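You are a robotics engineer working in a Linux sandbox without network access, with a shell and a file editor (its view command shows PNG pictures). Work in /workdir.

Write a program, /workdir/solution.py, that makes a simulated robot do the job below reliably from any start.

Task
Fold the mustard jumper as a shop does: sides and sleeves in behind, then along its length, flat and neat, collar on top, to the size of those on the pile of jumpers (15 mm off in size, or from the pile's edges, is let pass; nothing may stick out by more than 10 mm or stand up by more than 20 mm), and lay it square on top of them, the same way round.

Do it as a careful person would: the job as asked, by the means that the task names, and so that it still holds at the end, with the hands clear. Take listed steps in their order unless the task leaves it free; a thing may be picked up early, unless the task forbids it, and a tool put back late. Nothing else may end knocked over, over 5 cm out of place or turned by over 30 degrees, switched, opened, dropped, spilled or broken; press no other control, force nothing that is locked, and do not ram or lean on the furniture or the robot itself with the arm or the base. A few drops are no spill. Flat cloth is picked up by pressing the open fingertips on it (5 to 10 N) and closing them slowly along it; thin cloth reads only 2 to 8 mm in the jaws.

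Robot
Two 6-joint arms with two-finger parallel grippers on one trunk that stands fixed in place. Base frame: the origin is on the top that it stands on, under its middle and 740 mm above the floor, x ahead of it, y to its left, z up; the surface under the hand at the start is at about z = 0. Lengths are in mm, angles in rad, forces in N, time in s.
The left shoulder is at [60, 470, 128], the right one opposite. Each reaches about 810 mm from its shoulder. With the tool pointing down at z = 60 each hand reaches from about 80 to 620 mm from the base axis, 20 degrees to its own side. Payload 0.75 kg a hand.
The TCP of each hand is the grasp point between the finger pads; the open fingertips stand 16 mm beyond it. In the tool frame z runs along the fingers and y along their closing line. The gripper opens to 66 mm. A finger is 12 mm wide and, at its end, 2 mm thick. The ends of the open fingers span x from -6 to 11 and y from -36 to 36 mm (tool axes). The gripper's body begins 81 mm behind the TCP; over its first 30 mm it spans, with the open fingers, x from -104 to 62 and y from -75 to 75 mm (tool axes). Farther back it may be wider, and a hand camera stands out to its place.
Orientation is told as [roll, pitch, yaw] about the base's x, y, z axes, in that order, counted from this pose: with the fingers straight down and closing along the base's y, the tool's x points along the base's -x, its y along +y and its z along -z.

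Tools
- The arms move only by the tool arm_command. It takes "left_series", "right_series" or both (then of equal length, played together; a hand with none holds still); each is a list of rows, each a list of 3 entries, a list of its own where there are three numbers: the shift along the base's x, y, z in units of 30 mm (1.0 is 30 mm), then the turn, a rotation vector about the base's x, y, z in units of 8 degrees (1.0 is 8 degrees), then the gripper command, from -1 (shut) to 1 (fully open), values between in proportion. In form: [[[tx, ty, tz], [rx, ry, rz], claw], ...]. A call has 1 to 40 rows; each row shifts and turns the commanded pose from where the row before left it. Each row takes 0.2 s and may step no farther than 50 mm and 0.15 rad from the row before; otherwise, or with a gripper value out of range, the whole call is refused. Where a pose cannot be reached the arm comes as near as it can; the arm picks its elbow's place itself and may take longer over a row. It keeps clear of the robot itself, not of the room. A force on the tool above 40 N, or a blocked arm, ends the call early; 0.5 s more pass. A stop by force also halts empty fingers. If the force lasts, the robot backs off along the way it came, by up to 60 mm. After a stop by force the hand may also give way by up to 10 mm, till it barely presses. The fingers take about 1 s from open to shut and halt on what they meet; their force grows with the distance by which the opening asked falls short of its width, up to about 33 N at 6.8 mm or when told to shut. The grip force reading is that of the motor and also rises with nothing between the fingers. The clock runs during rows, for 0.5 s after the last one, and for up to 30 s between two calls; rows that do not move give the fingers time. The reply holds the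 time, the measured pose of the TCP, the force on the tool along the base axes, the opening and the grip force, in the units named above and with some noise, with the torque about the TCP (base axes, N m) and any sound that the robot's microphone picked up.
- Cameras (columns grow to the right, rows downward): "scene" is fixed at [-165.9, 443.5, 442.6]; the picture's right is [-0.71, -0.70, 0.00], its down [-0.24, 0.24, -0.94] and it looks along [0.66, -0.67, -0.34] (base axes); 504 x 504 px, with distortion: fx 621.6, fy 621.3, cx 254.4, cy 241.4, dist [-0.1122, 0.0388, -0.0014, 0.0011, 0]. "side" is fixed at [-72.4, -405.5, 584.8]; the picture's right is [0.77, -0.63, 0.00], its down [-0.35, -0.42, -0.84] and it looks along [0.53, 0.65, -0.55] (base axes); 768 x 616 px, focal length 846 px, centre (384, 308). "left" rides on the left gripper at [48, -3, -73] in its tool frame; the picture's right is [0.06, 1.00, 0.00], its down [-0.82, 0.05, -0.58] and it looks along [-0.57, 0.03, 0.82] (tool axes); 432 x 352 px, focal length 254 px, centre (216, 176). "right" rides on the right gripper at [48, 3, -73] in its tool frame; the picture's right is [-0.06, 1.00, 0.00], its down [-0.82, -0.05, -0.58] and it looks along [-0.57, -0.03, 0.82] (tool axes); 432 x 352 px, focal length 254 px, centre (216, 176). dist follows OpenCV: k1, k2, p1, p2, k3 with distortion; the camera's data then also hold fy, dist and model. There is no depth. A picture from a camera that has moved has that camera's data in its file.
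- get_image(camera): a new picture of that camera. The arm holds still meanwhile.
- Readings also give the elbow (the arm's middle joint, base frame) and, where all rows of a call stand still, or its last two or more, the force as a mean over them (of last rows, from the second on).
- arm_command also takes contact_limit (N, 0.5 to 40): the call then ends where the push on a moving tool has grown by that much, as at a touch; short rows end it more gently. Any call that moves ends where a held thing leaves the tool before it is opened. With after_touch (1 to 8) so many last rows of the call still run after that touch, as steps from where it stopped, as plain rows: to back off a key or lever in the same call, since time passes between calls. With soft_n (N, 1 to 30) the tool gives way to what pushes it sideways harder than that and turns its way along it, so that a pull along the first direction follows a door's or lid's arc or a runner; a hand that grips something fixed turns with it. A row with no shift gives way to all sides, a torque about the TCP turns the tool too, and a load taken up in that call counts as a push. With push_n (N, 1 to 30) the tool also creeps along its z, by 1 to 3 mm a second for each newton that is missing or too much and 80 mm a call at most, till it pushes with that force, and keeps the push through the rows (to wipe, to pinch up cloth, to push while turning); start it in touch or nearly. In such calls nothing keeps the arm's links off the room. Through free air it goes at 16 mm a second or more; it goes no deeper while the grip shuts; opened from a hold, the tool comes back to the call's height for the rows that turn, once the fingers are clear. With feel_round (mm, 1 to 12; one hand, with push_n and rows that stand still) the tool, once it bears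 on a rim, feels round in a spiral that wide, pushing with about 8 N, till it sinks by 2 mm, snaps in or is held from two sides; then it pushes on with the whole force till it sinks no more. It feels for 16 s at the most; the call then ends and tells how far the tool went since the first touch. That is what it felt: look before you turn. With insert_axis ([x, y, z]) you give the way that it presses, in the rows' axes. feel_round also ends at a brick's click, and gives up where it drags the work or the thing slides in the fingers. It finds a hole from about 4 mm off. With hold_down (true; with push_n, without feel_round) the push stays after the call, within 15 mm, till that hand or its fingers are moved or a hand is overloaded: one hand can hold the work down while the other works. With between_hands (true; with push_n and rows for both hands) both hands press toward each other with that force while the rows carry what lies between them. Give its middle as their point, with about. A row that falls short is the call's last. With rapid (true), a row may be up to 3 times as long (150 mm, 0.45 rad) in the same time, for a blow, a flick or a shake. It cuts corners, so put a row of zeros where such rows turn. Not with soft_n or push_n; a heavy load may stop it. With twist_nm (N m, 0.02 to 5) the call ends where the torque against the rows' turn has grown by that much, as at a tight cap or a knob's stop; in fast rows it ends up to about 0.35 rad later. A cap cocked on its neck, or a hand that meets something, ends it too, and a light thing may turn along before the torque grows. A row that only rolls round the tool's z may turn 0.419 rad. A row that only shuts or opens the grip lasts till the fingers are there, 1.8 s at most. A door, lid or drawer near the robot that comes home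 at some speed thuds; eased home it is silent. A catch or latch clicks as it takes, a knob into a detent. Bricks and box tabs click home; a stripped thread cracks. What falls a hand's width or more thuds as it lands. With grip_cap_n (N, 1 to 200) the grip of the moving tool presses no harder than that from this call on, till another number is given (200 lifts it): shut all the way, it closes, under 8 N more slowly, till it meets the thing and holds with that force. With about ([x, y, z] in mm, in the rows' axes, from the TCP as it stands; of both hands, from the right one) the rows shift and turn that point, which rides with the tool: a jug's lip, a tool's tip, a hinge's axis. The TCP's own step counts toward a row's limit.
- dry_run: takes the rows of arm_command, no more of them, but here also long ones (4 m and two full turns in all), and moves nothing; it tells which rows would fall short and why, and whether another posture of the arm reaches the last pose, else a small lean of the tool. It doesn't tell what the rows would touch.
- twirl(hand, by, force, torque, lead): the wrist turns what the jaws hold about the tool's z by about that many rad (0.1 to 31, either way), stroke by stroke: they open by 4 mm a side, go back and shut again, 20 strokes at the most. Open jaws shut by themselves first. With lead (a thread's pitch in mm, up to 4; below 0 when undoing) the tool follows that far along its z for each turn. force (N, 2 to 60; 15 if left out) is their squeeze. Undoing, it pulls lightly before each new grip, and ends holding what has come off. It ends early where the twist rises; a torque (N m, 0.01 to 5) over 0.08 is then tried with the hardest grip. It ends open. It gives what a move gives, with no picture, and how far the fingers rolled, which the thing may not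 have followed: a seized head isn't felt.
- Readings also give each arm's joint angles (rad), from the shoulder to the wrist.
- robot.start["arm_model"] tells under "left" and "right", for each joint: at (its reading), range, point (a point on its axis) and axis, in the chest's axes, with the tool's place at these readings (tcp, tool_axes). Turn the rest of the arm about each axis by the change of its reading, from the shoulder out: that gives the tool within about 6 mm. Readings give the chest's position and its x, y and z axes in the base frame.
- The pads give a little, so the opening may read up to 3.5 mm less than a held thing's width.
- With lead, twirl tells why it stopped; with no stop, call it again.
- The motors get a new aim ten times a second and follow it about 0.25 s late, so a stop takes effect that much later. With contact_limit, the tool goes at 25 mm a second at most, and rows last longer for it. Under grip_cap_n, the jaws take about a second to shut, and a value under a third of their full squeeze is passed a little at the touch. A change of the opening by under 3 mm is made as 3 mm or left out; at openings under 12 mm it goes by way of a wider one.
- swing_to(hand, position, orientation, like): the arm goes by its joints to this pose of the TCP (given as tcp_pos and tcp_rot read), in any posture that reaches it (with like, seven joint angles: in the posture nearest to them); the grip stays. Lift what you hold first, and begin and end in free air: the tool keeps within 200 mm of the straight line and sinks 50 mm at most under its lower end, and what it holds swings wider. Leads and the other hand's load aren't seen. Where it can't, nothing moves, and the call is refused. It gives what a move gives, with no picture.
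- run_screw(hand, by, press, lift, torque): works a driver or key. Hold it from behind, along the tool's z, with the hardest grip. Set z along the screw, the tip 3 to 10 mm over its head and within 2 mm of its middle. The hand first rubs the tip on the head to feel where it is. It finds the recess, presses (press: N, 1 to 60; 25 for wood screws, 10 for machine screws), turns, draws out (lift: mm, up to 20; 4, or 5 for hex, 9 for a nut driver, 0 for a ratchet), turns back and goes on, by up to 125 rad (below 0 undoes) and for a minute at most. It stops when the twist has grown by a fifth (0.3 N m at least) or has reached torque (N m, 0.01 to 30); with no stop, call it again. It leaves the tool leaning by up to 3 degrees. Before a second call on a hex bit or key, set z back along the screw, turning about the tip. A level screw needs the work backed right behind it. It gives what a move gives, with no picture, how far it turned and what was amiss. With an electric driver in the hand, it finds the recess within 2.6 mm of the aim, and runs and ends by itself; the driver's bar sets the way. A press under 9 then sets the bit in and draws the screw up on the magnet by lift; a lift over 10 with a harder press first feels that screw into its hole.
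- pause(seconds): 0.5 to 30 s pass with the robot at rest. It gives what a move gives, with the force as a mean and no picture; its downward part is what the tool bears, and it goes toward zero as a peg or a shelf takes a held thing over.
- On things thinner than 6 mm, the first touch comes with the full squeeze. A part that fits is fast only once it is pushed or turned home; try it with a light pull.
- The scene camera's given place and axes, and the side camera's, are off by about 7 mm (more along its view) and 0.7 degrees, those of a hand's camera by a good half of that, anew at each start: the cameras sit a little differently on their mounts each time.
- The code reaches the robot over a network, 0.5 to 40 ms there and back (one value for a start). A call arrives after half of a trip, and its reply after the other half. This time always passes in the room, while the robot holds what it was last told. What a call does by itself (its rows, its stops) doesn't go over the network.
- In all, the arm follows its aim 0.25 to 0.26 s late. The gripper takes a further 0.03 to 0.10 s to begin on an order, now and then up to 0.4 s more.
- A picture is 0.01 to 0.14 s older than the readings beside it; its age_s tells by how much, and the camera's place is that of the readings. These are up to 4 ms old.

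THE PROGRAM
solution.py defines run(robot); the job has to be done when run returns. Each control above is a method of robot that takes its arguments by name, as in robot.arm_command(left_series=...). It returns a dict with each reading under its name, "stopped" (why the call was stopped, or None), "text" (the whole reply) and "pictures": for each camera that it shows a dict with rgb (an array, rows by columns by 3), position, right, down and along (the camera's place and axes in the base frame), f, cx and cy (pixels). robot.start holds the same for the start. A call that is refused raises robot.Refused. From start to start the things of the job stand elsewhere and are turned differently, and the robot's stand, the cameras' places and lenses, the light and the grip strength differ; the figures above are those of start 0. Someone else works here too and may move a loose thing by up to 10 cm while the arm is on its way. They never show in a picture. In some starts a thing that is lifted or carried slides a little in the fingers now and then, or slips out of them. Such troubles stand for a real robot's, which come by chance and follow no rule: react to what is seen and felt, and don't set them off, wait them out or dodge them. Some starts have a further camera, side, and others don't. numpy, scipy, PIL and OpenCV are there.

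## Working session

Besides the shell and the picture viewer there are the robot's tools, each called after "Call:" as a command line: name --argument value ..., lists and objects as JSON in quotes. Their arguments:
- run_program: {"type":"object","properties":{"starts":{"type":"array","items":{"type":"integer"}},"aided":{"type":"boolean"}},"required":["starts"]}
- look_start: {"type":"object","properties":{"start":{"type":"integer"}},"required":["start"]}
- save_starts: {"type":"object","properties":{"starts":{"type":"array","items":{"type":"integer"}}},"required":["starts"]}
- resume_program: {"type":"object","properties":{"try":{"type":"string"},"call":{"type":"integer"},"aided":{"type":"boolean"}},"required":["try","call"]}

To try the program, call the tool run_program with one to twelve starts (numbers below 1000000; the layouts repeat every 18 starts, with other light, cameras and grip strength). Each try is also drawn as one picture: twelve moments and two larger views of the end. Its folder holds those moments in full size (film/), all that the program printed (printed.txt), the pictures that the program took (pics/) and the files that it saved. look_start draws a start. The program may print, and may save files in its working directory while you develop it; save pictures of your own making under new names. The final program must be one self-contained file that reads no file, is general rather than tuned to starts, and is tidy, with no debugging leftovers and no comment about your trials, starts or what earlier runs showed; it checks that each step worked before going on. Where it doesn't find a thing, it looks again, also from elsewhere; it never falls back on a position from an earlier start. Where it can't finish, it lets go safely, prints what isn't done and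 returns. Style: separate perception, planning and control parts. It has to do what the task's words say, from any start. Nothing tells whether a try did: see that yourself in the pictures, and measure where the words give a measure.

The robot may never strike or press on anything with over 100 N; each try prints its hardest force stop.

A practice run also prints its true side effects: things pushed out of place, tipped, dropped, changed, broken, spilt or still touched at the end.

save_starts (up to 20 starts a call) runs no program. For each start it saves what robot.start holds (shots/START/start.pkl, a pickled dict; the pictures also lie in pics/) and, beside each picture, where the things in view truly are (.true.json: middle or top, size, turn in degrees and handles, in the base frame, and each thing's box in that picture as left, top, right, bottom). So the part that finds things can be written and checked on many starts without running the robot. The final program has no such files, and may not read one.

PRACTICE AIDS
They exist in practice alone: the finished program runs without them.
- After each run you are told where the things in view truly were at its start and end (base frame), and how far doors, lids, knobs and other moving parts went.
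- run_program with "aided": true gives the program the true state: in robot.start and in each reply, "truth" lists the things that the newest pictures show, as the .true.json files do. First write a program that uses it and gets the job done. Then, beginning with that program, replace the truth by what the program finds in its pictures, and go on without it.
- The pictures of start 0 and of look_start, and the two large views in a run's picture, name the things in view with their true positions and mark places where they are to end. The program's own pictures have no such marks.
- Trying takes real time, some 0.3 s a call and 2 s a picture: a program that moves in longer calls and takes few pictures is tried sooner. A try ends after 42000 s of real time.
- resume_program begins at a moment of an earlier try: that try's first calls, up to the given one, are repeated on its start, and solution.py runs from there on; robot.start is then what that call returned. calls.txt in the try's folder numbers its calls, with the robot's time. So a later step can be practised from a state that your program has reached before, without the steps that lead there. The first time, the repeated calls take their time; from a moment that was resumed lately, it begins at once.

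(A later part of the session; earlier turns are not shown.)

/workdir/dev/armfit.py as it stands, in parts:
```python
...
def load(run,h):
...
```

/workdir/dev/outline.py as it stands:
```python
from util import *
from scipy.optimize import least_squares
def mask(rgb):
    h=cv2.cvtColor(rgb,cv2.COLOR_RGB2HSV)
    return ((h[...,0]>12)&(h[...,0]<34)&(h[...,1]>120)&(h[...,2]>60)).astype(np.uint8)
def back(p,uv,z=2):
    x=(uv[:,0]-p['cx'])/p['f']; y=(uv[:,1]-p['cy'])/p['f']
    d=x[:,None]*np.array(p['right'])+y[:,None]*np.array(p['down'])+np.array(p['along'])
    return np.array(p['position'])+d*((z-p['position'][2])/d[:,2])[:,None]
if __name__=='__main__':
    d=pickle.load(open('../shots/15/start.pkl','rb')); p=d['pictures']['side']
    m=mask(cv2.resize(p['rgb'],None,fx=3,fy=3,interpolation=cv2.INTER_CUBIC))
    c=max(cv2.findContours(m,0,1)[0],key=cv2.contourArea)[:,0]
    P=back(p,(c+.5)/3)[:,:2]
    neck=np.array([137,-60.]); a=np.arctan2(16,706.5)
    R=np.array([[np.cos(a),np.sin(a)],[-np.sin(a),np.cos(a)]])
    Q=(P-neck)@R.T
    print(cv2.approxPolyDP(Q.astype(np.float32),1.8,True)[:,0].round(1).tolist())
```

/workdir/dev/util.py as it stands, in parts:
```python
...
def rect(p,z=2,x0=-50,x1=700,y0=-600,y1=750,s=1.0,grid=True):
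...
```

```bash
cd /workdir; for r in 017_start9 018_start9 019_start9 020_start9; do echo "#### $r"; cat runs/$r/solution.py; cat runs/$r/log.txt | cut -c1-220; done; ls shots shots/9 shots/9/pics; cat shots/9/pics/000_side.true.json
```

```text
#### 017_start9
import sys; sys.path.insert(0,'/workdir/dev')
from moves import *
def run(robot):
    st=variant(robot); T=time.time()
    b=Bot(robot,f'/workdir/runs/011_start{st}/ck_packet.pk'); b.park(['left']); H=b.heading()
    p=b.W(95,0)[:2]; q=np.array([230,-60.]); t=np.linspace(0,1,36)
    P=p+(q-p)*t[:,None]+55*np.stack([1-np.cos(4*np.pi*t),-np.sin(4*np.pi*t)],1)
    glide(b,'right',P,H+150-185*t); b.park(['right']); setframe(b,q,0)
    C,seen=survey(b,'turned',u=90,half=130,zh=10); b.snap('turned'); b.park(['right'])
    c=np.array([299,556.]); a=7
    glide(b,'left',np.linspace(c,c+[0,-50],6),[a]*6,12,77); S=lookat(b,c,a,'slid')
    c,a=S['green']; t=np.linspace(0,1,12)
    push(b,'left',c+(np.array([315,215])-c)*t[:,None],a*(1-t),1); S=lookat(b,np.array([315,215]),0,'pushed'); b.snap('pushed')
    b.mem['pile']=S; b.save('ready')
    log('real',time.time()-T)
pressed t 168.9 | r [231.7   6.9  15.2] e [1.3 2.1 8.9] Fz 7.1 gap 65.8
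slid t 176.6 | r [233.  -52.3  13.9] e [3.  7.7 7.6] Fz 11.9 gap 65.0
  truth turned [194, -74, 14] [[178, 50, 6], [86, -65, 10], [202, -180, 15], [322, -58, 10]] 38 [258, -2, 2]
pressed t 198.8 | l [299.2 558.1  70.1] e [ 0.2  2.1 12.6] Fz 14.8 gap 65.8
slid t 200.3 | l [302.5 514.8  69.3] e [ 3.5  8.8 11.8] Fz 15.8 gap 66.0
  truth slid [194, -74, 14] [[178, 50, 6], [86, -65, 10], [202, -180, 15], [322, -58, 10]] 38 [258, -2, 2]
pile ('b', [298.0, 510.0, 64.0], 7.0) ('r', [295.0, 498.0, 38.0], 8.0) ('g', [301.0, 497.0, 13.0], 6.0)
ready t 208.5 | l [289.7 605.9  12.7] e [ 0.1  0.5 -0.3] Fz 2.0 gap 66.0
pushed t 213.7 | l [310.7 313.    9.2] e [-4.3  3.  -3.8] Fz 1.3 gap 66.0
  truth pushed [194, -74, 14] [[178, 50, 6], [86, -65, 10], [202, -180, 15], [322, -58, 10]] 38 [258, -2, 2]
pile ('b', [313.0, 224.0, 64.0], 4.0) ('r', [309.0, 216.0, 38.0], 5.0) ('g', [314.0, 216.0, 13.0], 3.0)
CHECKPOINT ready 175
real 259.56704330444336
#### 018_start9
import sys; sys.path.insert(0,'/workdir/dev')
from moves import *
def transfer(b,C,c,a):
    L=local(b,C); H=b.heading(); d,n=dirs(a); tg={}; pv={}
    for h,sg in zip(HANDS,(1,-1)):
        v=edges(L,[25])[0 if sg>0 else 1,0]-sg*20; p=b.W(ends(L,[v])[0,0]+13,v); pv[h]=v; tg[h]=(p,b.lean(h,p,H-sg*90,28,wp=5))
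    b.pinch(tg,46,z0=4,snap=('side',)); half=(pv['left']-pv['right'])/2; m=(tg['left'][0]+tg['right'][0])/2; d0=p3(dirs(H)[0],0)
    mid=[(m+d0*u+UP*z,H,0) for u,z in((3,40),(18,90),(45,140),(80,185),(90,250))]+[(p3(c+d*u,z),a,r) for u,z,r in((-115,275,0),(-85,245,0),(-45,232,5),(0,205,12),(40,165,20),(65,125,25),(78,100,28))]
    way={h:[(x,b.lean(h,x,y-sg*90,28,-sg*r,wp=10)) for p,y,r in mid for x in [p+p3(dirs(y)[1],0)*sg*half]] for h,sg in zip(HANDS,(1,-1))}
    b.move({h:w[:6] for h,w in way.items()},step=45); b.snap('hang',('side','scene')); b.move({h:w[6:9] for h,w in way.items()},step=30); b.snap('down'); b.move({h:w[9:] for h,w in way.items()},step=20); b.log('laid'); b.snap('laid')
    b.letgo(HANDS,36,60,d*15); setframe(b,c,a); C,seen=survey(b,'final',u=90,half=130,z=380,zh=90); boxfit(b,C,seen,a); b.snap('final',('side','scene')); pile(b)
def run(robot):
    st=variant(robot); T=time.time()
    b=Bot(robot,f'/workdir/runs/017_start{st}/ck_ready.pk'); b.park(['left'])
    p=np.array([198,-62.]); q=np.array([280,-50.]); t=np.linspace(0,1,10)
    glide(b,'right',p+(q-p)*t[:,None],100-65*t); b.park(['right']); setframe(b,q,0)
    C,seen=survey(b,'turned',u=90,half=130,zh=10); boxfit(b,C,seen,0); b.mem['C']=C; b.save('turned')
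    transfer(b,C,*b.mem['pile']['blue']); b.save('laid'); b.park(['right'])
    c,a=b.mem['pile']['green']; t=np.linspace(0,1,12); c1=np.array([302,543.])
    push(b,'left',c+(c1-c)*t[:,None],a+(5-a)*t,-1,25); lookat(b,c1,5,'back',380); b.snap('back')
    log('real',time.time()-T)
pressed t 229.1 | r [198.3 -59.6  16. ] e [0.3 2.4 8.6] Fz 6.4 gap 66.0
slid t 231.4 | r [273.4 -47.6  13.6] e [-6.6  2.4  6.3] Fz 5.5 gap 66.0
  truth turned [258, -51, 14] [[211, 46, 10], [169, -111, 14], [335, -155, 8], [357, 26, 5]] 37 [352, -70, 2]
box -15.0 [275.9 -47.9] 170 179
CHECKPOINT turned 189
shut t 246.5 | l [223.1  30.   10.3] e [ 0.6 -2.9  3.3] Fz 8.5 gap 5.2 | r [189.2 -92.8  14.4] e [ 0.3  3.  10.4] Fz 10.2 gap 7.8
laid t 254.4 | l [382.3 294.5  94.6] e [-3.9 -1.2 -5.4] Fz -0.3 gap 4.9 | r [388.9 164.5 103.3] e [-6.6  1.4  3.3] Fz 3.4 gap 7.3
  truth final [356, 220, 98] [[415, 292, 85], [247, 271, 79], [247, 170, 82], [418, 139, 107]] 129 [255, 220, 78]
box -12.0 [350.3 222.4] 186 174
pile ('b', [312.0, 223.0, 64.0], 4.0) ('r', [309.0, 217.0, 38.0], 5.0) ('g', [314.0, 218.0, 13.0], 2.0)
CHECKPOINT laid 212
ready t 269.3 | l [319.5 108.6   5.9] e [-0.2  1.4 -7.1] Fz -2.0 gap 65.8
pushed t 276.7 | l [314.9 442.3  28.3] e [ 4.6 -6.  15.3] Fz 12.2 gap 65.8
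  truth back [338, 534, 98] [[229, 589, 79], [226, 487, 82], [397, 451, 107], [398, 605, 85]] 129 [236, 537, 78]
pile ('b', [294.0, 538.0, 64.0], 2.0) ('r', [291.0, 534.0, 38.0], 3.0) ('g', [298.0, 513.0, 13.0], 3.0)
real 489.03622245788574
#### 019_start9
import sys; sys.path.insert(0,'/workdir/dev')
from moves import *
def transfer(b,C,c,a,k):
    """k=+1: near edge, laid away from the robot"""
    L=local(b,C); H=b.heading(); d,n=dirs(a); tg={}; pv={}
    for h,sg in zip(HANDS,(1,-1)):
        v=edges(L,[90-k*60])[0 if sg>0 else 1,0]-sg*20; p=b.W(ends(L,[v])[0 if k>0 else 1,0]+k*(13 if k>0 else 20),v); pv[h]=v; tg[h]=(p,b.lean(h,p,H-sg*90,28,wp=5))
    b.pinch(tg,46 if k>0 else 56,z0=4); half=(pv['left']-pv['right'])/2; m=(tg['left'][0]+tg['right'][0])/2; d0=p3(dirs(H)[0],0)*k
    mid=[(m+d0*u+UP*z,H,0) for u,z in((3,40),(18,90),(45,140),(70,180),(80,215))]
    mid+=[(p3(c+k*d*u,z),a,r*k) for u,z,r in((-160,215,0),(-100,207,0),(-50,205,6),(0,181,14),(30,155,20),(50,128,26),(62,102,30))]
    way={h:[(x,b.lean(h,x,y-sg*90,28,-sg*r,wp=10)) for p,y,r in mid for x in [p+p3(dirs(y)[1],0)*sg*half]] for h,sg in zip(HANDS,(1,-1))}
    b.move({h:w[:6] for h,w in way.items()},step=45); b.snap('hang'); b.move({h:w[6:9] for h,w in way.items()},step=30); b.snap('down'); b.move({h:w[9:] for h,w in way.items()},step=20); b.log('laid'); b.snap('laid')
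    b.grip(HANDS,30,1); b.move({h:[(A.aim[0]+p3(d,0)*k*22+UP*15,None),(A.aim[0]+p3(d,0)*k*30+UP*70,None)] for h,A in b.arm.items()},step=15)
    setframe(b,c,a); C,seen=survey(b,'final',u=90,half=130,z=380,zh=90); boxfit(b,C,seen,a); b.snap('final',('side','scene')); pile(b)
def run(robot):
    st=variant(robot); T=time.time()
    b=Bot(robot,f'/workdir/runs/018_start{st}/ck_turned.pk')
    transfer(b,b.mem['C'],*b.mem['pile']['blue'],1); b.save('laid')
    log('real',time.time()-T)
shut t 245.8 | l [223.3  30.6  10. ] e [ 0.6 -2.8  3. ] Fz 9.0 gap 5.2 | r [189.8 -92.4  14.8] e [ 0.9  3.4 10.8] Fz 8.6 gap 7.3
laid t 253.1 | l [365.5 294.4  96.5] e [-4.7 -0.6 -5.5] Fz -0.1 gap 4.9 | r [372.  161.8 102.1] e [-7.5  0.2  0.1] Fz 2.9 gap 7.0
UNREACHABLE right [407.4 163.6 158.2] 2.9 [0.93, 1.08, 0.22, 0.52, 1.15, -0.81]
  truth final [319, 217, 94] [[388, 295, 93], [249, 313, 78], [232, 140, 85], [399, 140, 98]] 121 [222, 217, 78]
box 1.0 [311.6 217.5] 178 172
pile ('b', [312.0, 223.0, 64.0], 4.0) ('r', [309.0, 217.0, 38.0], 5.0) ('g', [314.0, 218.0, 13.0], 2.0)
CHECKPOINT laid 209
real 252.0259711742401
#### 020_start9
import sys; sys.path.insert(0,'/workdir/dev')
from moves import *
def transfer(b,C,c,a,k):
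    """k=+1: near edge, laid away from the robot"""
    L=local(b,C); H=b.heading(); d,n=dirs(a); tg={}; pv={}
    for h,sg in zip(HANDS,(1,-1)):
        v=edges(L,[90-k*60])[0 if sg>0 else 1,0]-sg*20; p=b.W(ends(L,[v])[0 if k>0 else 1,0]+k*(13 if k>0 else 20),v); pv[h]=v; tg[h]=(p,b.lean(h,p,H-sg*90,28,wp=5))
    b.pinch(tg,46 if k>0 else 56,z0=4); half=(pv['left']-pv['right'])/2; m=(tg['left'][0]+tg['right'][0])/2; d0=p3(dirs(H)[0],0)*k
    mid=[(m+d0*u+UP*z,H,0) for u,z in((3,40),(18,90),(45,140),(70,180),(80,215))]
    mid+=[(p3(c+k*d*u,z),a,r*k) for u,z,r in((-160,215,0),(-100,207,0),(-50,205,6),(0,181,14),(30,155,20),(50,128,26),(62,102,30))]
    way={h:[(x,b.lean(h,x,y-sg*90,28,-sg*r,wp=10)) for p,y,r in mid for x in [p+p3(dirs(y)[1],0)*sg*half]] for h,sg in zip(HANDS,(1,-1))}
    b.move({h:w[:6] for h,w in way.items()},step=45); b.snap('hang'); b.move({h:w[6:9] for h,w in way.items()},step=30); b.snap('down'); b.move({h:w[9:] for h,w in way.items()},step=20); b.log('laid'); b.snap('laid')
    b.grip(HANDS,30,1); b.move({h:[(A.aim[0]+p3(d,0)*k*22+UP*15,None),(A.aim[0]+p3(d,0)*k*30+UP*70,None)] for h,A in b.arm.items()},step=15)
    setframe(b,c,a); C,seen=survey(b,'final',u=90,half=130,z=380,zh=90); boxfit(b,C,seen,a); b.snap('final',('side','scene')); pile(b)
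def run(robot):
    st=variant(robot); T=time.time()
    b=Bot(robot,f'/workdir/runs/018_start{st}/ck_turned.pk')
    transfer(b,b.mem['C'],*b.mem['pile']['blue'],-1); b.save('laid')
    log('real',time.time()-T)
shut t 250.6 | l [341.7   1.4   6.4] e [ 1.  -4.5  4.7] Fz 11.1 gap 4.7 | r [ 319.4 -129.1   11.3] e [-0.2  3.3 11.2] Fz 10.5 gap 7.3
laid t 258.6 | l [249.3 288.6 102.4] e [ 3.  -0.4  0.4] Fz 2.3 gap 4.4 | r [262.3 146.4  83. ] e [  6.3  -4.  -19. ] Fz 2.3 gap 7.3
  truth final [338, 231, 91] [[466, 261, 24], [236, 310, 102], [235, 128, 79], [399, 157, 83]] 134 [321, 319, 84]
box 0.0 [334.5 227.6] 207 193
pile ('b', [309.0, 216.0, 64.0], -4.0) ('r', [309.0, 216.0, 38.0], 5.0) ('g', [314.0, 216.0, 13.0], 3.0)
CHECKPOINT laid 210
real 314.2083230018616
shots:
0
1
10
11
12
13
14
15
16
17
2
3
4
5
6
7
8
9

shots/9:
pics
start.pkl

shots/9/pics:
000_left.json
000_left.png
000_left.true.json
000_right.json
000_right.png
000_right.true.json
000_scene.json
000_scene.png
000_scene.true.json
000_side.json
000_side.png
000_side.true.json
{"time_s": 0.0, "things": [{"name": "mustard jumper", "centre": [317.0, 0.0, 2.0], "corners": [[418.0, 354.0, 2.0], [232.0, 247.0, 1.0], [232.0, -247.0, 1.0], [418.0, -354.0, 2.0]], "top_z": 10.0, "own_corners": [[418.0, 353.0, 6.0], [418.0, -353.0, 6.0], [175.0, -164.0, 1.0], [175.0, 164.0, 1.0]], "lies_open": 1.0, "neck": [134.0, 0.0, 2.0], "box": [183, 298, 768, 616]}, {"name": "folded blue jumper", "centre": [299.0, 556.0, 64.0], "size": [184.0, 183.0, 26.0], "yaw": 97.0, "tilt": 0, "foot_top_z": [51.0, 77.0], "box": [0, 206, 158, 306]}, {"name": "folded red jumper", "centre": [295.0, 545.0, 38.0], "size": [184.0, 183.0, 26.0], "yaw": 98.0, "tilt": 0, "foot_top_z": [25.0, 52.0], "box": [0, 251, 157, 326]}, {"name": "folded green jumper",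 "centre": [302.0, 543.0, 13.0], "size": [184.0, 183.0, 26.0], "yaw": 95.0, "tilt": 0, "foot_top_z": [-1.0, 27.0], "box": [0, 265, 166, 343]}]}
```

```bash
cd /workdir/dev; python3 -c "
import cv2,numpy as np
a=[cv2.imread(f'/workdir/start0/pics/000_{c}.png') for c in ('side','scene','left','right')]
a=[cv2.resize(x,(int(x.shape[1]*360/x.shape[0]),360),interpolation=cv2.INTER_AREA) for x in a]
cv2.imwrite('/tmp/a.png',np.hstack(a))"; python3 sheet.py 019 '*' 3 1350; ls /workdir/runs/019_start9
```

```text
33_hang_side.pkl
34_down_side.pkl
35_laid_side.pkl
36_final_map.pkl
37_final_scene.pkl
37_final_side.pkl
calls.txt
ck_laid.pk
film
film.png
log.txt
pics
printed.txt
solution.py
```

View /tmp/a.png

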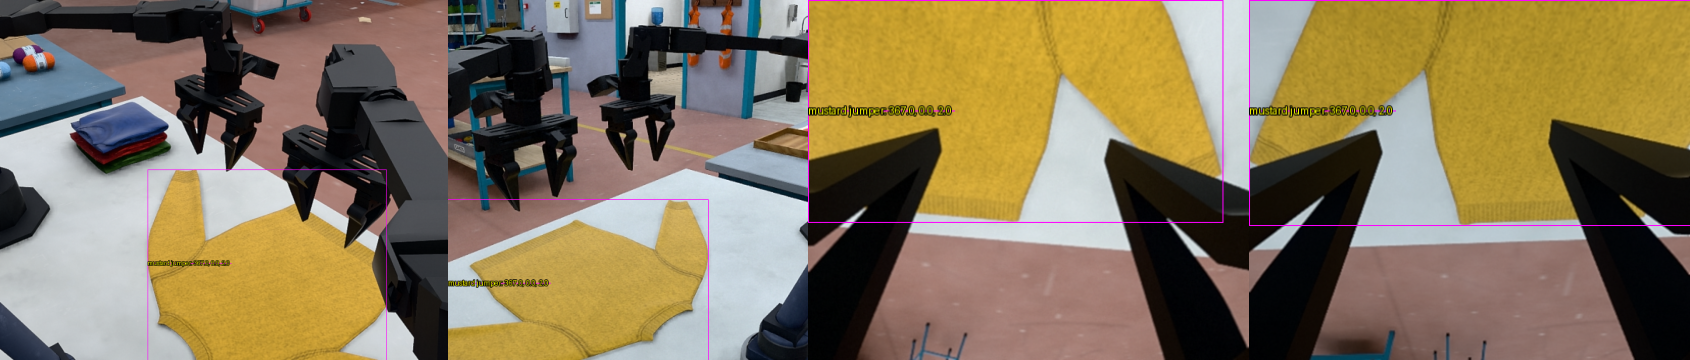

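View /tmp/s.png

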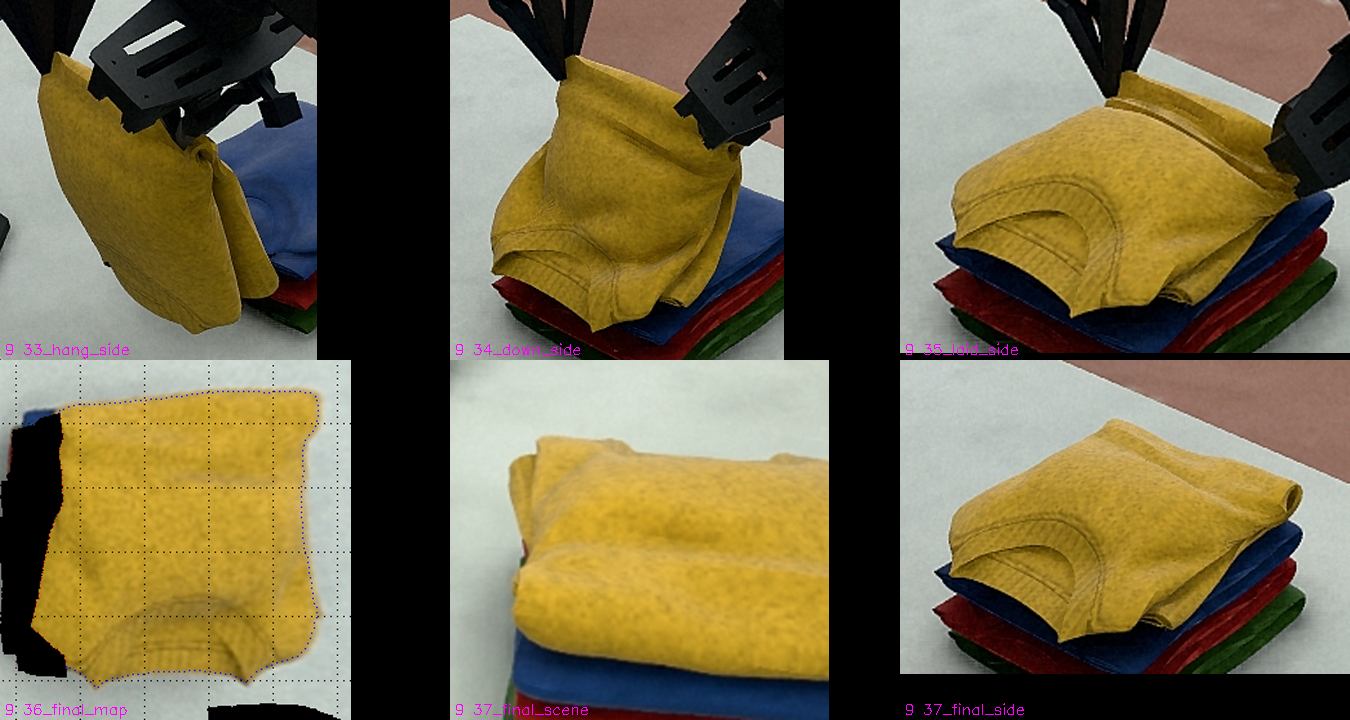

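```bash
cd /workdir/dev; cat > /tmp/lay.py <<'E'
import glob,json,pickle,numpy as np
out={}
for s in range(18):
    T={}
    for f in glob.glob(f'/workdir/shots/{s}/pics/*.true.json'):
        for t in json.load(open(f))['things']: T[t['name']]=t
    t=T['mustard jumper']; c=np.array(t['own_corners'])[:,:2]; v=c[0]-c[1]; yaw=np.degrees(np.arctan2(-v[0],v[1]))
    P={k.split()[1]:(x['centre'][:2],x['yaw']-90) for k,x in T.items() if 'folded' in k}
    d=pickle.load(open(f'/workdir/shots/{s}/start.pkl','rb'))
    print(s,t['neck'][:2],round(yaw,1),P.get('blue'),P.get('green'),d['left_tcp_pos'],d['arm_model']['left']['point'][1],list(d['pictures']), [k for k in T if 'jumper' not in k])
    out[s]=dict(neck=t['neck'][:2],yaw=yaw,pile=P)
pickle.dump(out,open('/workdir/dev/layouts.pk','wb'))
print({k:v for k,v in d.items() if k not in('pictures','text')})
E
python3 /tmp/lay.py; ls ../runs/017_start9 ../runs/018_start9 | grep pkl; python3 sheet.py 017,018 '*slid_left,*pushed_left,*back_left' 3 1296
```

```text
0 [184.0, 0.0] -0.0 None None [335.3, 114.6, 205.9] [60.0, 470.0, 0.0] ['scene', 'right', 'left', 'side'] []
1 [184.0, 0.0] -0.0 ([392.0, 544.0], 18.0) None [318.5, 156.0, 243.2] [60.0, 470.0, 0.0] ['scene', 'right', 'left', 'side'] []
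2 [94.0, -67.0] 1.0 None None [332.6, 123.0, 256.7] [60.0, 470.0, 0.0] ['scene', 'right', 'left', 'side'] []
3 [184.0, 0.0] -0.0 None ([469.0, 526.0], -1.0) [377.3, 181.7, 206.9] [60.0, 470.0, 0.0] ['scene', 'right', 'left', 'side'] []
4 [201.0, 13.0] -7.2 ([428.0, 580.0], -27.0) ([429.0, 575.0], -29.0) [380.0, 175.9, 207.0] [60.0, 470.0, 0.0] ['scene', 'right', 'left', 'side'] []
5 [234.0, -150.0] 1.9 ([425.0, 427.0], 10.0) ([429.0, 411.0], 8.0) [351.1, 44.6, 205.2] [60.0, 470.0, 0.0] ['scene', 'right', 'left', 'side'] []
6 [184.0, -50.0] -0.0 ([336.0, 478.0], 21.0) ([340.0, 462.0], 20.0) [331.6, 125.2, 206.1] [60.0, 470.0, 0.0] ['scene', 'right', 'left', 'side'] []
7 [223.0, -63.0] -0.6 ([449.0, 564.0], 17.0) ([453.0, 546.0], 15.0) [382.9, 168.7, 205.8] [60.0, 470.0, 0.0] ['scene', 'right', 'left', 'side'] []
8 [123.0, -82.0] 6.1 ([333.0, 529.0], -9.0) None [319.7, 153.8, 272.6] [60.0, 470.0, 0.0] ['scene', 'right', 'left', 'side'] []
9 [134.0, 0.0] -0.0 ([299.0, 556.0], 7.0) ([302.0, 543.0], 5.0) [365.9, 201.7, 207.4] [60.0, 470.0, 0.0] ['scene', 'right', 'left', 'side'] []
10 [194.0, -36.0] -2.6 ([329.0, 533.0], -16.0) ([329.0, 528.0], -17.0) [384.6, 165.3, 206.9] [60.0, 470.0, 0.0] ['scene', 'right', 'left', 'side'] []
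11 [219.0, -6.0] -0.5 None ([433.0, 571.0], 17.0) [350.7, 228.3, 247.3] [60.0, 470.0, 0.0] ['scene', 'right', 'left', 'side'] []
12 [84.0, 50.0] -0.0 ([301.0, 605.0], 20.0) ([306.0, 589.0], 18.0) [361.6, 210.0, 207.0] [60.0, 470.0, 0.0] ['scene', 'right', 'left', 'side'] []
13 [159.0, -93.0] 9.2 ([373.0, 550.0], 17.0) ([377.0, 532.0], 15.0) [376.5, 183.1, 206.4] [60.0, 470.0, 0.0] ['scene', 'right', 'left', 'side'] []
14 [162.0, -136.0] -10.8 ([394.0, 413.0], 5.0) None [289.7, 11.4, 205.7] [60.0, 470.0, 0.0] ['scene', 'right', 'left', 'side'] []
15 [137.0, -60.0] 1.3 None None [332.4, 123.9, 251.8] [60.0, 470.0, 0.0] ['scene', 'right', 'left', 'side'] []
16 [258.0, 7.0] 1.0 ([456.0, 601.0], -24.0) None [369.8, 196.3, 207.4] [60.0, 470.0, 0.0] ['scene', 'right', 'left', 'side'] []
17 [209.0, -1.0] -1.6 None None [360.5, 212.0, 208.1] [60.0, 470.0, 0.0] ['scene', 'right', 'left', 'side'] []
{'stopped': None, 't': 0.0, 'left_tcp_pos': [360.5, 212.0, 208.1], 'left_tcp_rot': [0.005, 0.009, 0.0], 'left_force': [0.2, 0.8, 0.2], 'left_moment': [-0.01, 0.01, 0.0], 'left_finger_gap': 65.9, 'left_gripper_force': 0.0, 'left_joint angles': [0.709, 0.131, 0.0, 1.473, 0.002, 1.548, 0.707], 'left_elbow': [134.0, 405.9, 418.1], 'right_tcp_pos': [281.9, -69.8, 245.8], 'right_tcp_rot': [-0.012, 0.007, 0.002], 'right_force': [0.4, -1.3, 0.0], 'right_moment': [0.03, -0.02, -0.01], 'right_finger_gap': 65.9, 'right_gripper_force': 0.1, 'right_joint angles': [1.065, 0.379, 0.0, 0.988, 0.0, 1.789, 1.063], 'right_elbow': [140.9, -324.1, 385.1], 'chest position': [-0.1, -0.0, 128.1], 'chest axes': [[1.0, 0.0, 0.0], [0.0, 1.0, 0.0], [0.0, 0.0, 1.0]], 'arm_model': {'left': {'at': [0.70878, 0.13055, 0.0, 1.47323, 0.00209, 1.54881, 0.70703], 'range': [[-3.05433, 3.05433], [-1.81514, 1.22173], [0.0, 0.0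], [0.03491, 3.10669], [-3.05433, 3.05433], [-1.8326, 2.19911], [-3.05433, 3.05433]], 'point': [[60.0, 470.0, -48.0], [60.0, 470.0, 0.0], [60.0, 470.0, 0.0], [134.5, 406.1, 289.7], [286.3, 276.0, 283.1], [362.1, 211.0, 279.8], [361.1, 211.6, 175.1]], 'axis': [[0.0, 0.0, -1.0], [0.6508, 0.7592, 0.0], [0.0, 0.0, 0.0], [0.6508, 0.7592, 0.0], [-0.7588, 0.6505, 0.033], [0.6508, 0.7593, -0.0021], [0.0098, -0.0056, 0.9999]], 'slides': [False, False, False, False, False, False, False], 'tcp': [360.3, 212.1, 80.1], 'tool_axes': [[-1.0, 0.0008, 0.009], [0.0009, 1.0, 0.0056], [-0.009, 0.0056, -0.9999]]}, 'right': {'at': [1.06448, 0.37926, 0.0, 0.98698, 0.0007, 1.78896, 1.06291], 'range': [[-3.05433, 3.05433], [-1.81514, 1.22173], [0.0, 0.0], [0.03491, 3.10669], [-3.05433, 3.05433], [-1.8326, 2.19911], [-3.05433, 3.05433]], 'point': [[60.0, -470.0, -48.0], [60.0, -470.0, 0.0], [60.0, -470.0, 0.0], [140.7, -324.5, 256.7], [235.6, -153.2, 297.3], [283.1, -67.6, 317.6], [282.4, -68.8, 212.9]], 'axis': [[0.0, 0.0, 1.0], [-0.8746, 0.4849, 0.0], [0.0, 0.0, 0.0], [-0.8746, 0.4849, 0.0], [0.4748, 0.8563, 0.2031], [-0.8746, 0.4848, 0.0007], [-0.0072, -0.0116, -0.9999]], 'slides': [False, False, False, False, False, False, False], 'tcp': [281.8, -69.9, 117.9], 'tool_axes': [[-1.0, -0.0009, 0.0064], [-0.001, 0.9999, -0.0116], [-0.0064, -0.0116, -0.9999]]}}}
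27_turned_map.pkl
28_turned_side.pkl
29_slid_left.pkl
30_pushed_left.pkl
31_pushed_side.pkl
32_turned_map.pkl
33_pressed_side.pkl
34_shut_side.pkl
35_hang_scene.pkl
35_hang_side.pkl
36_down_side.pkl
37_laid_side.pkl
38_final_map.pkl
39_final_scene.pkl
39_final_side.pkl
40_back_left.pkl
41_back_side.pkl
```

View /tmp/s.png

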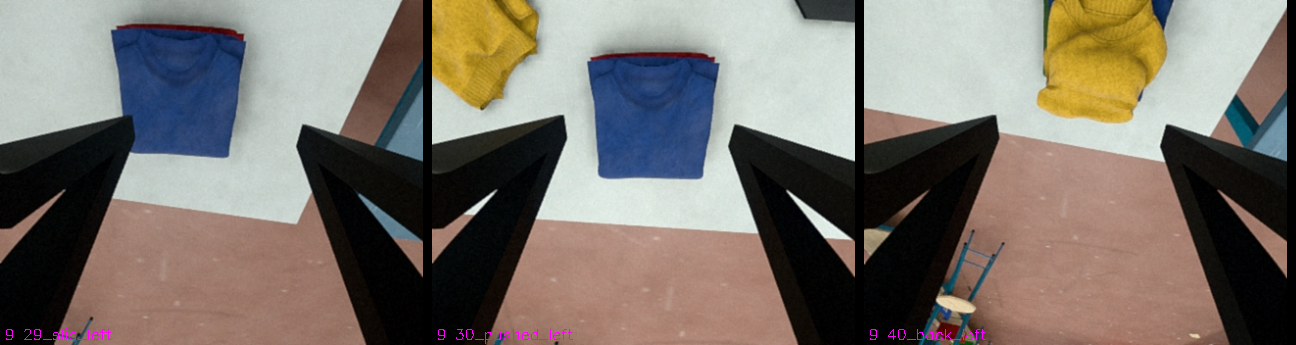

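```bash
cd /tmp; cat > /tmp/p.py <<'E'
import sys; sys.path.insert(0,'/workdir/dev')
import pickle,glob,cv2,numpy as np
from outline import back
from util import rect
ims=[]
for f in ['/workdir/runs/017_start9/29_slid_left.pkl','/workdir/runs/017_start9/30_pushed_left.pkl']:
    d=pickle.load(open(f,'rb')); p=d['pic']; t=[t for t in d['truth'] if 'blue' in t['name']][0]
    big=cv2.resize(p['rgb'],None,fx=2,fy=2,interpolation=cv2.INTER_CUBIC); h=cv2.cvtColor(big,cv2.COLOR_RGB2HSV)
    m=((h[...,0]>100)&(h[...,0]<130)&(h[...,1]>70)&(h[...,2]>35)).astype(np.uint8)
    c=max(cv2.findContours(m,0,1)[0],key=cv2.contourArea)[:,0]
    print(np.percentile(h[m>0],[5,50,95],axis=0).tolist(),h[20,20],h[500,430],p['position'],t['centre'],t['yaw'])
    a=np.radians(t['yaw']-90); A=np.array([[np.cos(a),-np.sin(a)],[np.sin(a),np.cos(a)]])
    for z in(64,70,77):
        r=(c+.5)/2; D=np.array(p['along'])+((r[:,:1]-p['cx'])*np.array(p['right'])+(r[:,1:]-p['cy'])*np.array(p['down']))/p['f']
        X=p['position']+D*((z-p['position'][2])/D[:,2:]); L=(X[:,:2]-t['centre'][:2])@A
        print(z,[[L[k,0].min().round(),L[k,0].max().round()] for v in(-70,0,70) for k in [abs(L[:,1]-v)<4]],[[L[k,1].min().round(),L[k,1].max().round()] for v in(-80,0,70) for k in [abs(L[:,0]-v)<4]])
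    cx,cy=t['centre'][:2]; ims.append(rect(p,z=70,x0=cx-130,x1=cx+130,y0=cy-130,y1=cy+130,s=1.6,grid=False))
d=pickle.load(open('/workdir/runs/017_start9/31_pushed_side.pkl','rb')); t=[t for t in d['truth'] if 'red' in t['name']][0]; x0,y0,x1,y1=t['box']
im=d['pic']['rgb'][max(0,y0-50):y1+50,max(0,x0-20):x1+20]; ims.append(cv2.resize(im,(int(im.shape[1]*416/im.shape[0]),416)))
cv2.imwrite('/tmp/a.png',np.hstack([i[:416] for i in ims])[:,:,::-1])
E
python3 /tmp/p.py 2>&1 | sed 's/np.float64//g'; cat /workdir/runs/020_start9/calls.txt | tail -5; cat /workdir/runs/020_start9/printed.txt | tail
```

```text
[[108.0, 115.0, 79.0], [109.0, 172.0, 109.0], [110.0, 199.0, 122.0]] [ 78  13 198] [ 10  77 159] [191.1111181  538.42268784 428.71377257] [298.0, 510.0, 64.0] 97.0
64 [[(-91.0), (84.0)], [(-94.0), (82.0)], [(-91.0), (84.0)]] [[(-86.0), (87.0)], [(-84.0), (85.0)], [(-77.0), (80.0)]]
70 [[(-91.0), (81.0)], [(-94.0), (79.0)], [(-91.0), (81.0)]] [[(-84.0), (86.0)], [(-82.0), (84.0)], [(-77.0), (79.0)]]
77 [[(-91.0), (77.0)], [(-94.0), (76.0)], [(-91.0), (77.0)]] [[(-81.0), (85.0)], [(-80.0), (83.0)], [(-76.0), (78.0)]]
[[108.0, 144.0, 93.0], [109.0, 171.0, 122.0], [110.0, 195.0, 134.0]] [ 22 180 214] [  9  66 189] [215.98663129 214.42122044 421.01206044] [313.0, 224.0, 64.0] 94.0
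64 [[(-87.0), (88.0)], [(-90.0), (86.0)], [(-87.0), (87.0)]] [[(-86.0), (86.0)], [(-83.0), (85.0)], [(-85.0), (81.0)]]
70 [[(-87.0), (85.0)], [(-90.0), (83.0)], [(-87.0), (84.0)]] [[(-85.0), (85.0)], [(-82.0), (84.0)], [(-84.0), (80.0)]]
77 [[(-87.0), (81.0)], [(-90.0), (80.0)], [(-87.0), (81.0)]] [[(-83.0), (83.0)], [(-80.0), (82.0)], [(-83.0), (78.0)]]
Traceback (most recent call last):
  File "/tmp/p.py", line 18, in <module>
    d=pickle.load(open('/workdir/runs/017_start9/31_pushed_side.pkl','rb')); t=[t for t in d['truth'] if 'red' in t['name']][0]; x0,y0,x1,y1=t['box']
                                                                                                                                             ~^^^^^^^
KeyError: 'box'
206 264.9 s arm_command
207 264.9 s get_image
208 264.9 s get_image
209 265.2 s get_image
210 265.2 s get_image
```

View /tmp/a.png

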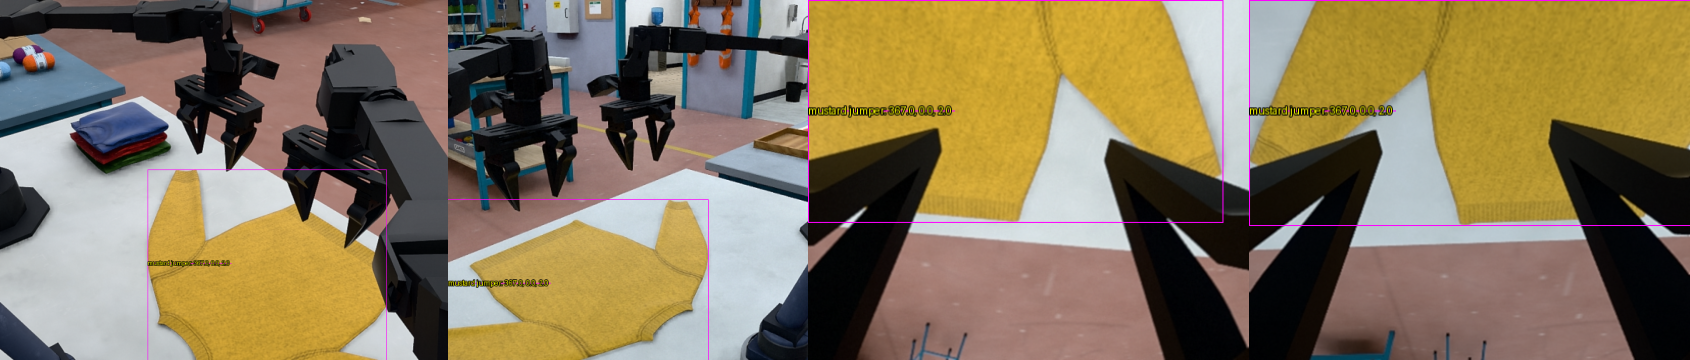

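```bash
cd /workdir/dev; python3 - <<'E'
import pickle,cv2,numpy as np
for s in range(18):
    d=pickle.load(open(f'/workdir/shots/{s}/start.pkl','rb'))
    o=[]
    for h in('left','right'):
        p=d['pictures'][h]; H=cv2.cvtColor(p['rgb'],cv2.COLOR_RGB2HSV); m=(H[...,0]>12)&(H[...,0]<34)&(H[...,1]>120)&(H[...,2]>90)
        tb=(H[...,1]<50)&(H[...,2]>110); f=H[200:340,0:30].reshape(-1,3)
        o.append(f"{p['rgb'].shape[:2]} f{p['f']:.0f} {'dist' in p and p['dist']} mus{np.percentile(H[m],[5,50],axis=0).astype(int).tolist()} tab{np.median(H[tb],0).astype(int).tolist()} fing{np.percentile(f[:,2],[50,90]).astype(int).tolist()}")
    if s%2==0: print(s,*o)
print(list(p))
E
```

```text
0 (352, 432) f254 False mus[[22, 180, 188], [22, 195, 203]] tab[96, 13, 221] fing[4, 148] (352, 432) f254 False mus[[23, 179, 162], [23, 193, 177]] tab[99, 25, 202] fing[7, 145]
2 (352, 432) f254 False mus[[21, 195, 181], [22, 206, 198]] tab[50, 8, 217] fing[4, 83] (352, 432) f254 False mus[[22, 192, 171], [23, 203, 187]] tab[83, 13, 204] fing[17, 147]
4 (352, 432) f254 False mus[[21, 200, 198], [22, 212, 216]] tab[32, 22, 222] fing[6, 173] (352, 432) f254 False mus[[22, 198, 169], [22, 211, 185]] tab[44, 14, 197] fing[5, 198]
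6 (352, 432) f254 False mus[[22, 176, 204], [22, 192, 224]] tab[95, 14, 235] fing[12, 170] (352, 432) f254 False mus[[23, 180, 161], [23, 191, 176]] tab[93, 24, 203] fing[14, 146]
8 (352, 432) f254 False mus[[25, 194, 144], [25, 209, 161]] tab[89, 32, 190] fing[4, 119] (352, 432) f254 False mus[[23, 204, 147], [23, 216, 166]] tab[63, 14, 178] fing[4, 138]
10 (352, 432) f254 False mus[[21, 193, 208], [21, 205, 233]] tab[30, 13, 232] fing[22, 188] (352, 432) f254 False mus[[20, 198, 160], [21, 211, 173]] tab[23, 23, 177] fing[17, 126]
12 (352, 432) f254 False mus[[21, 208, 172], [21, 218, 195]] tab[25, 27, 198] fing[13, 32] (352, 432) f254 False mus[[21, 209, 189], [22, 218, 204]] tab[28, 23, 208] fing[21, 146]
14 (352, 432) f254 False mus[[21, 179, 197], [21, 195, 217]] tab[105, 9, 231] fing[7, 171] (352, 432) f254 False mus[[22, 180, 176], [22, 193, 195]] tab[101, 22, 226] fing[18, 164]
16 (352, 432) f254 False mus[[22, 184, 173], [22, 202, 191]] tab[99, 16, 208] fing[7, 158] (352, 432) f254 False mus[[23, 173, 158], [23, 196, 172]] tab[105, 38, 207] fing[12, 131]
['position', 'right', 'down', 'along', 'f', 'cx', 'cy', 'age_s', 'rgb']
```

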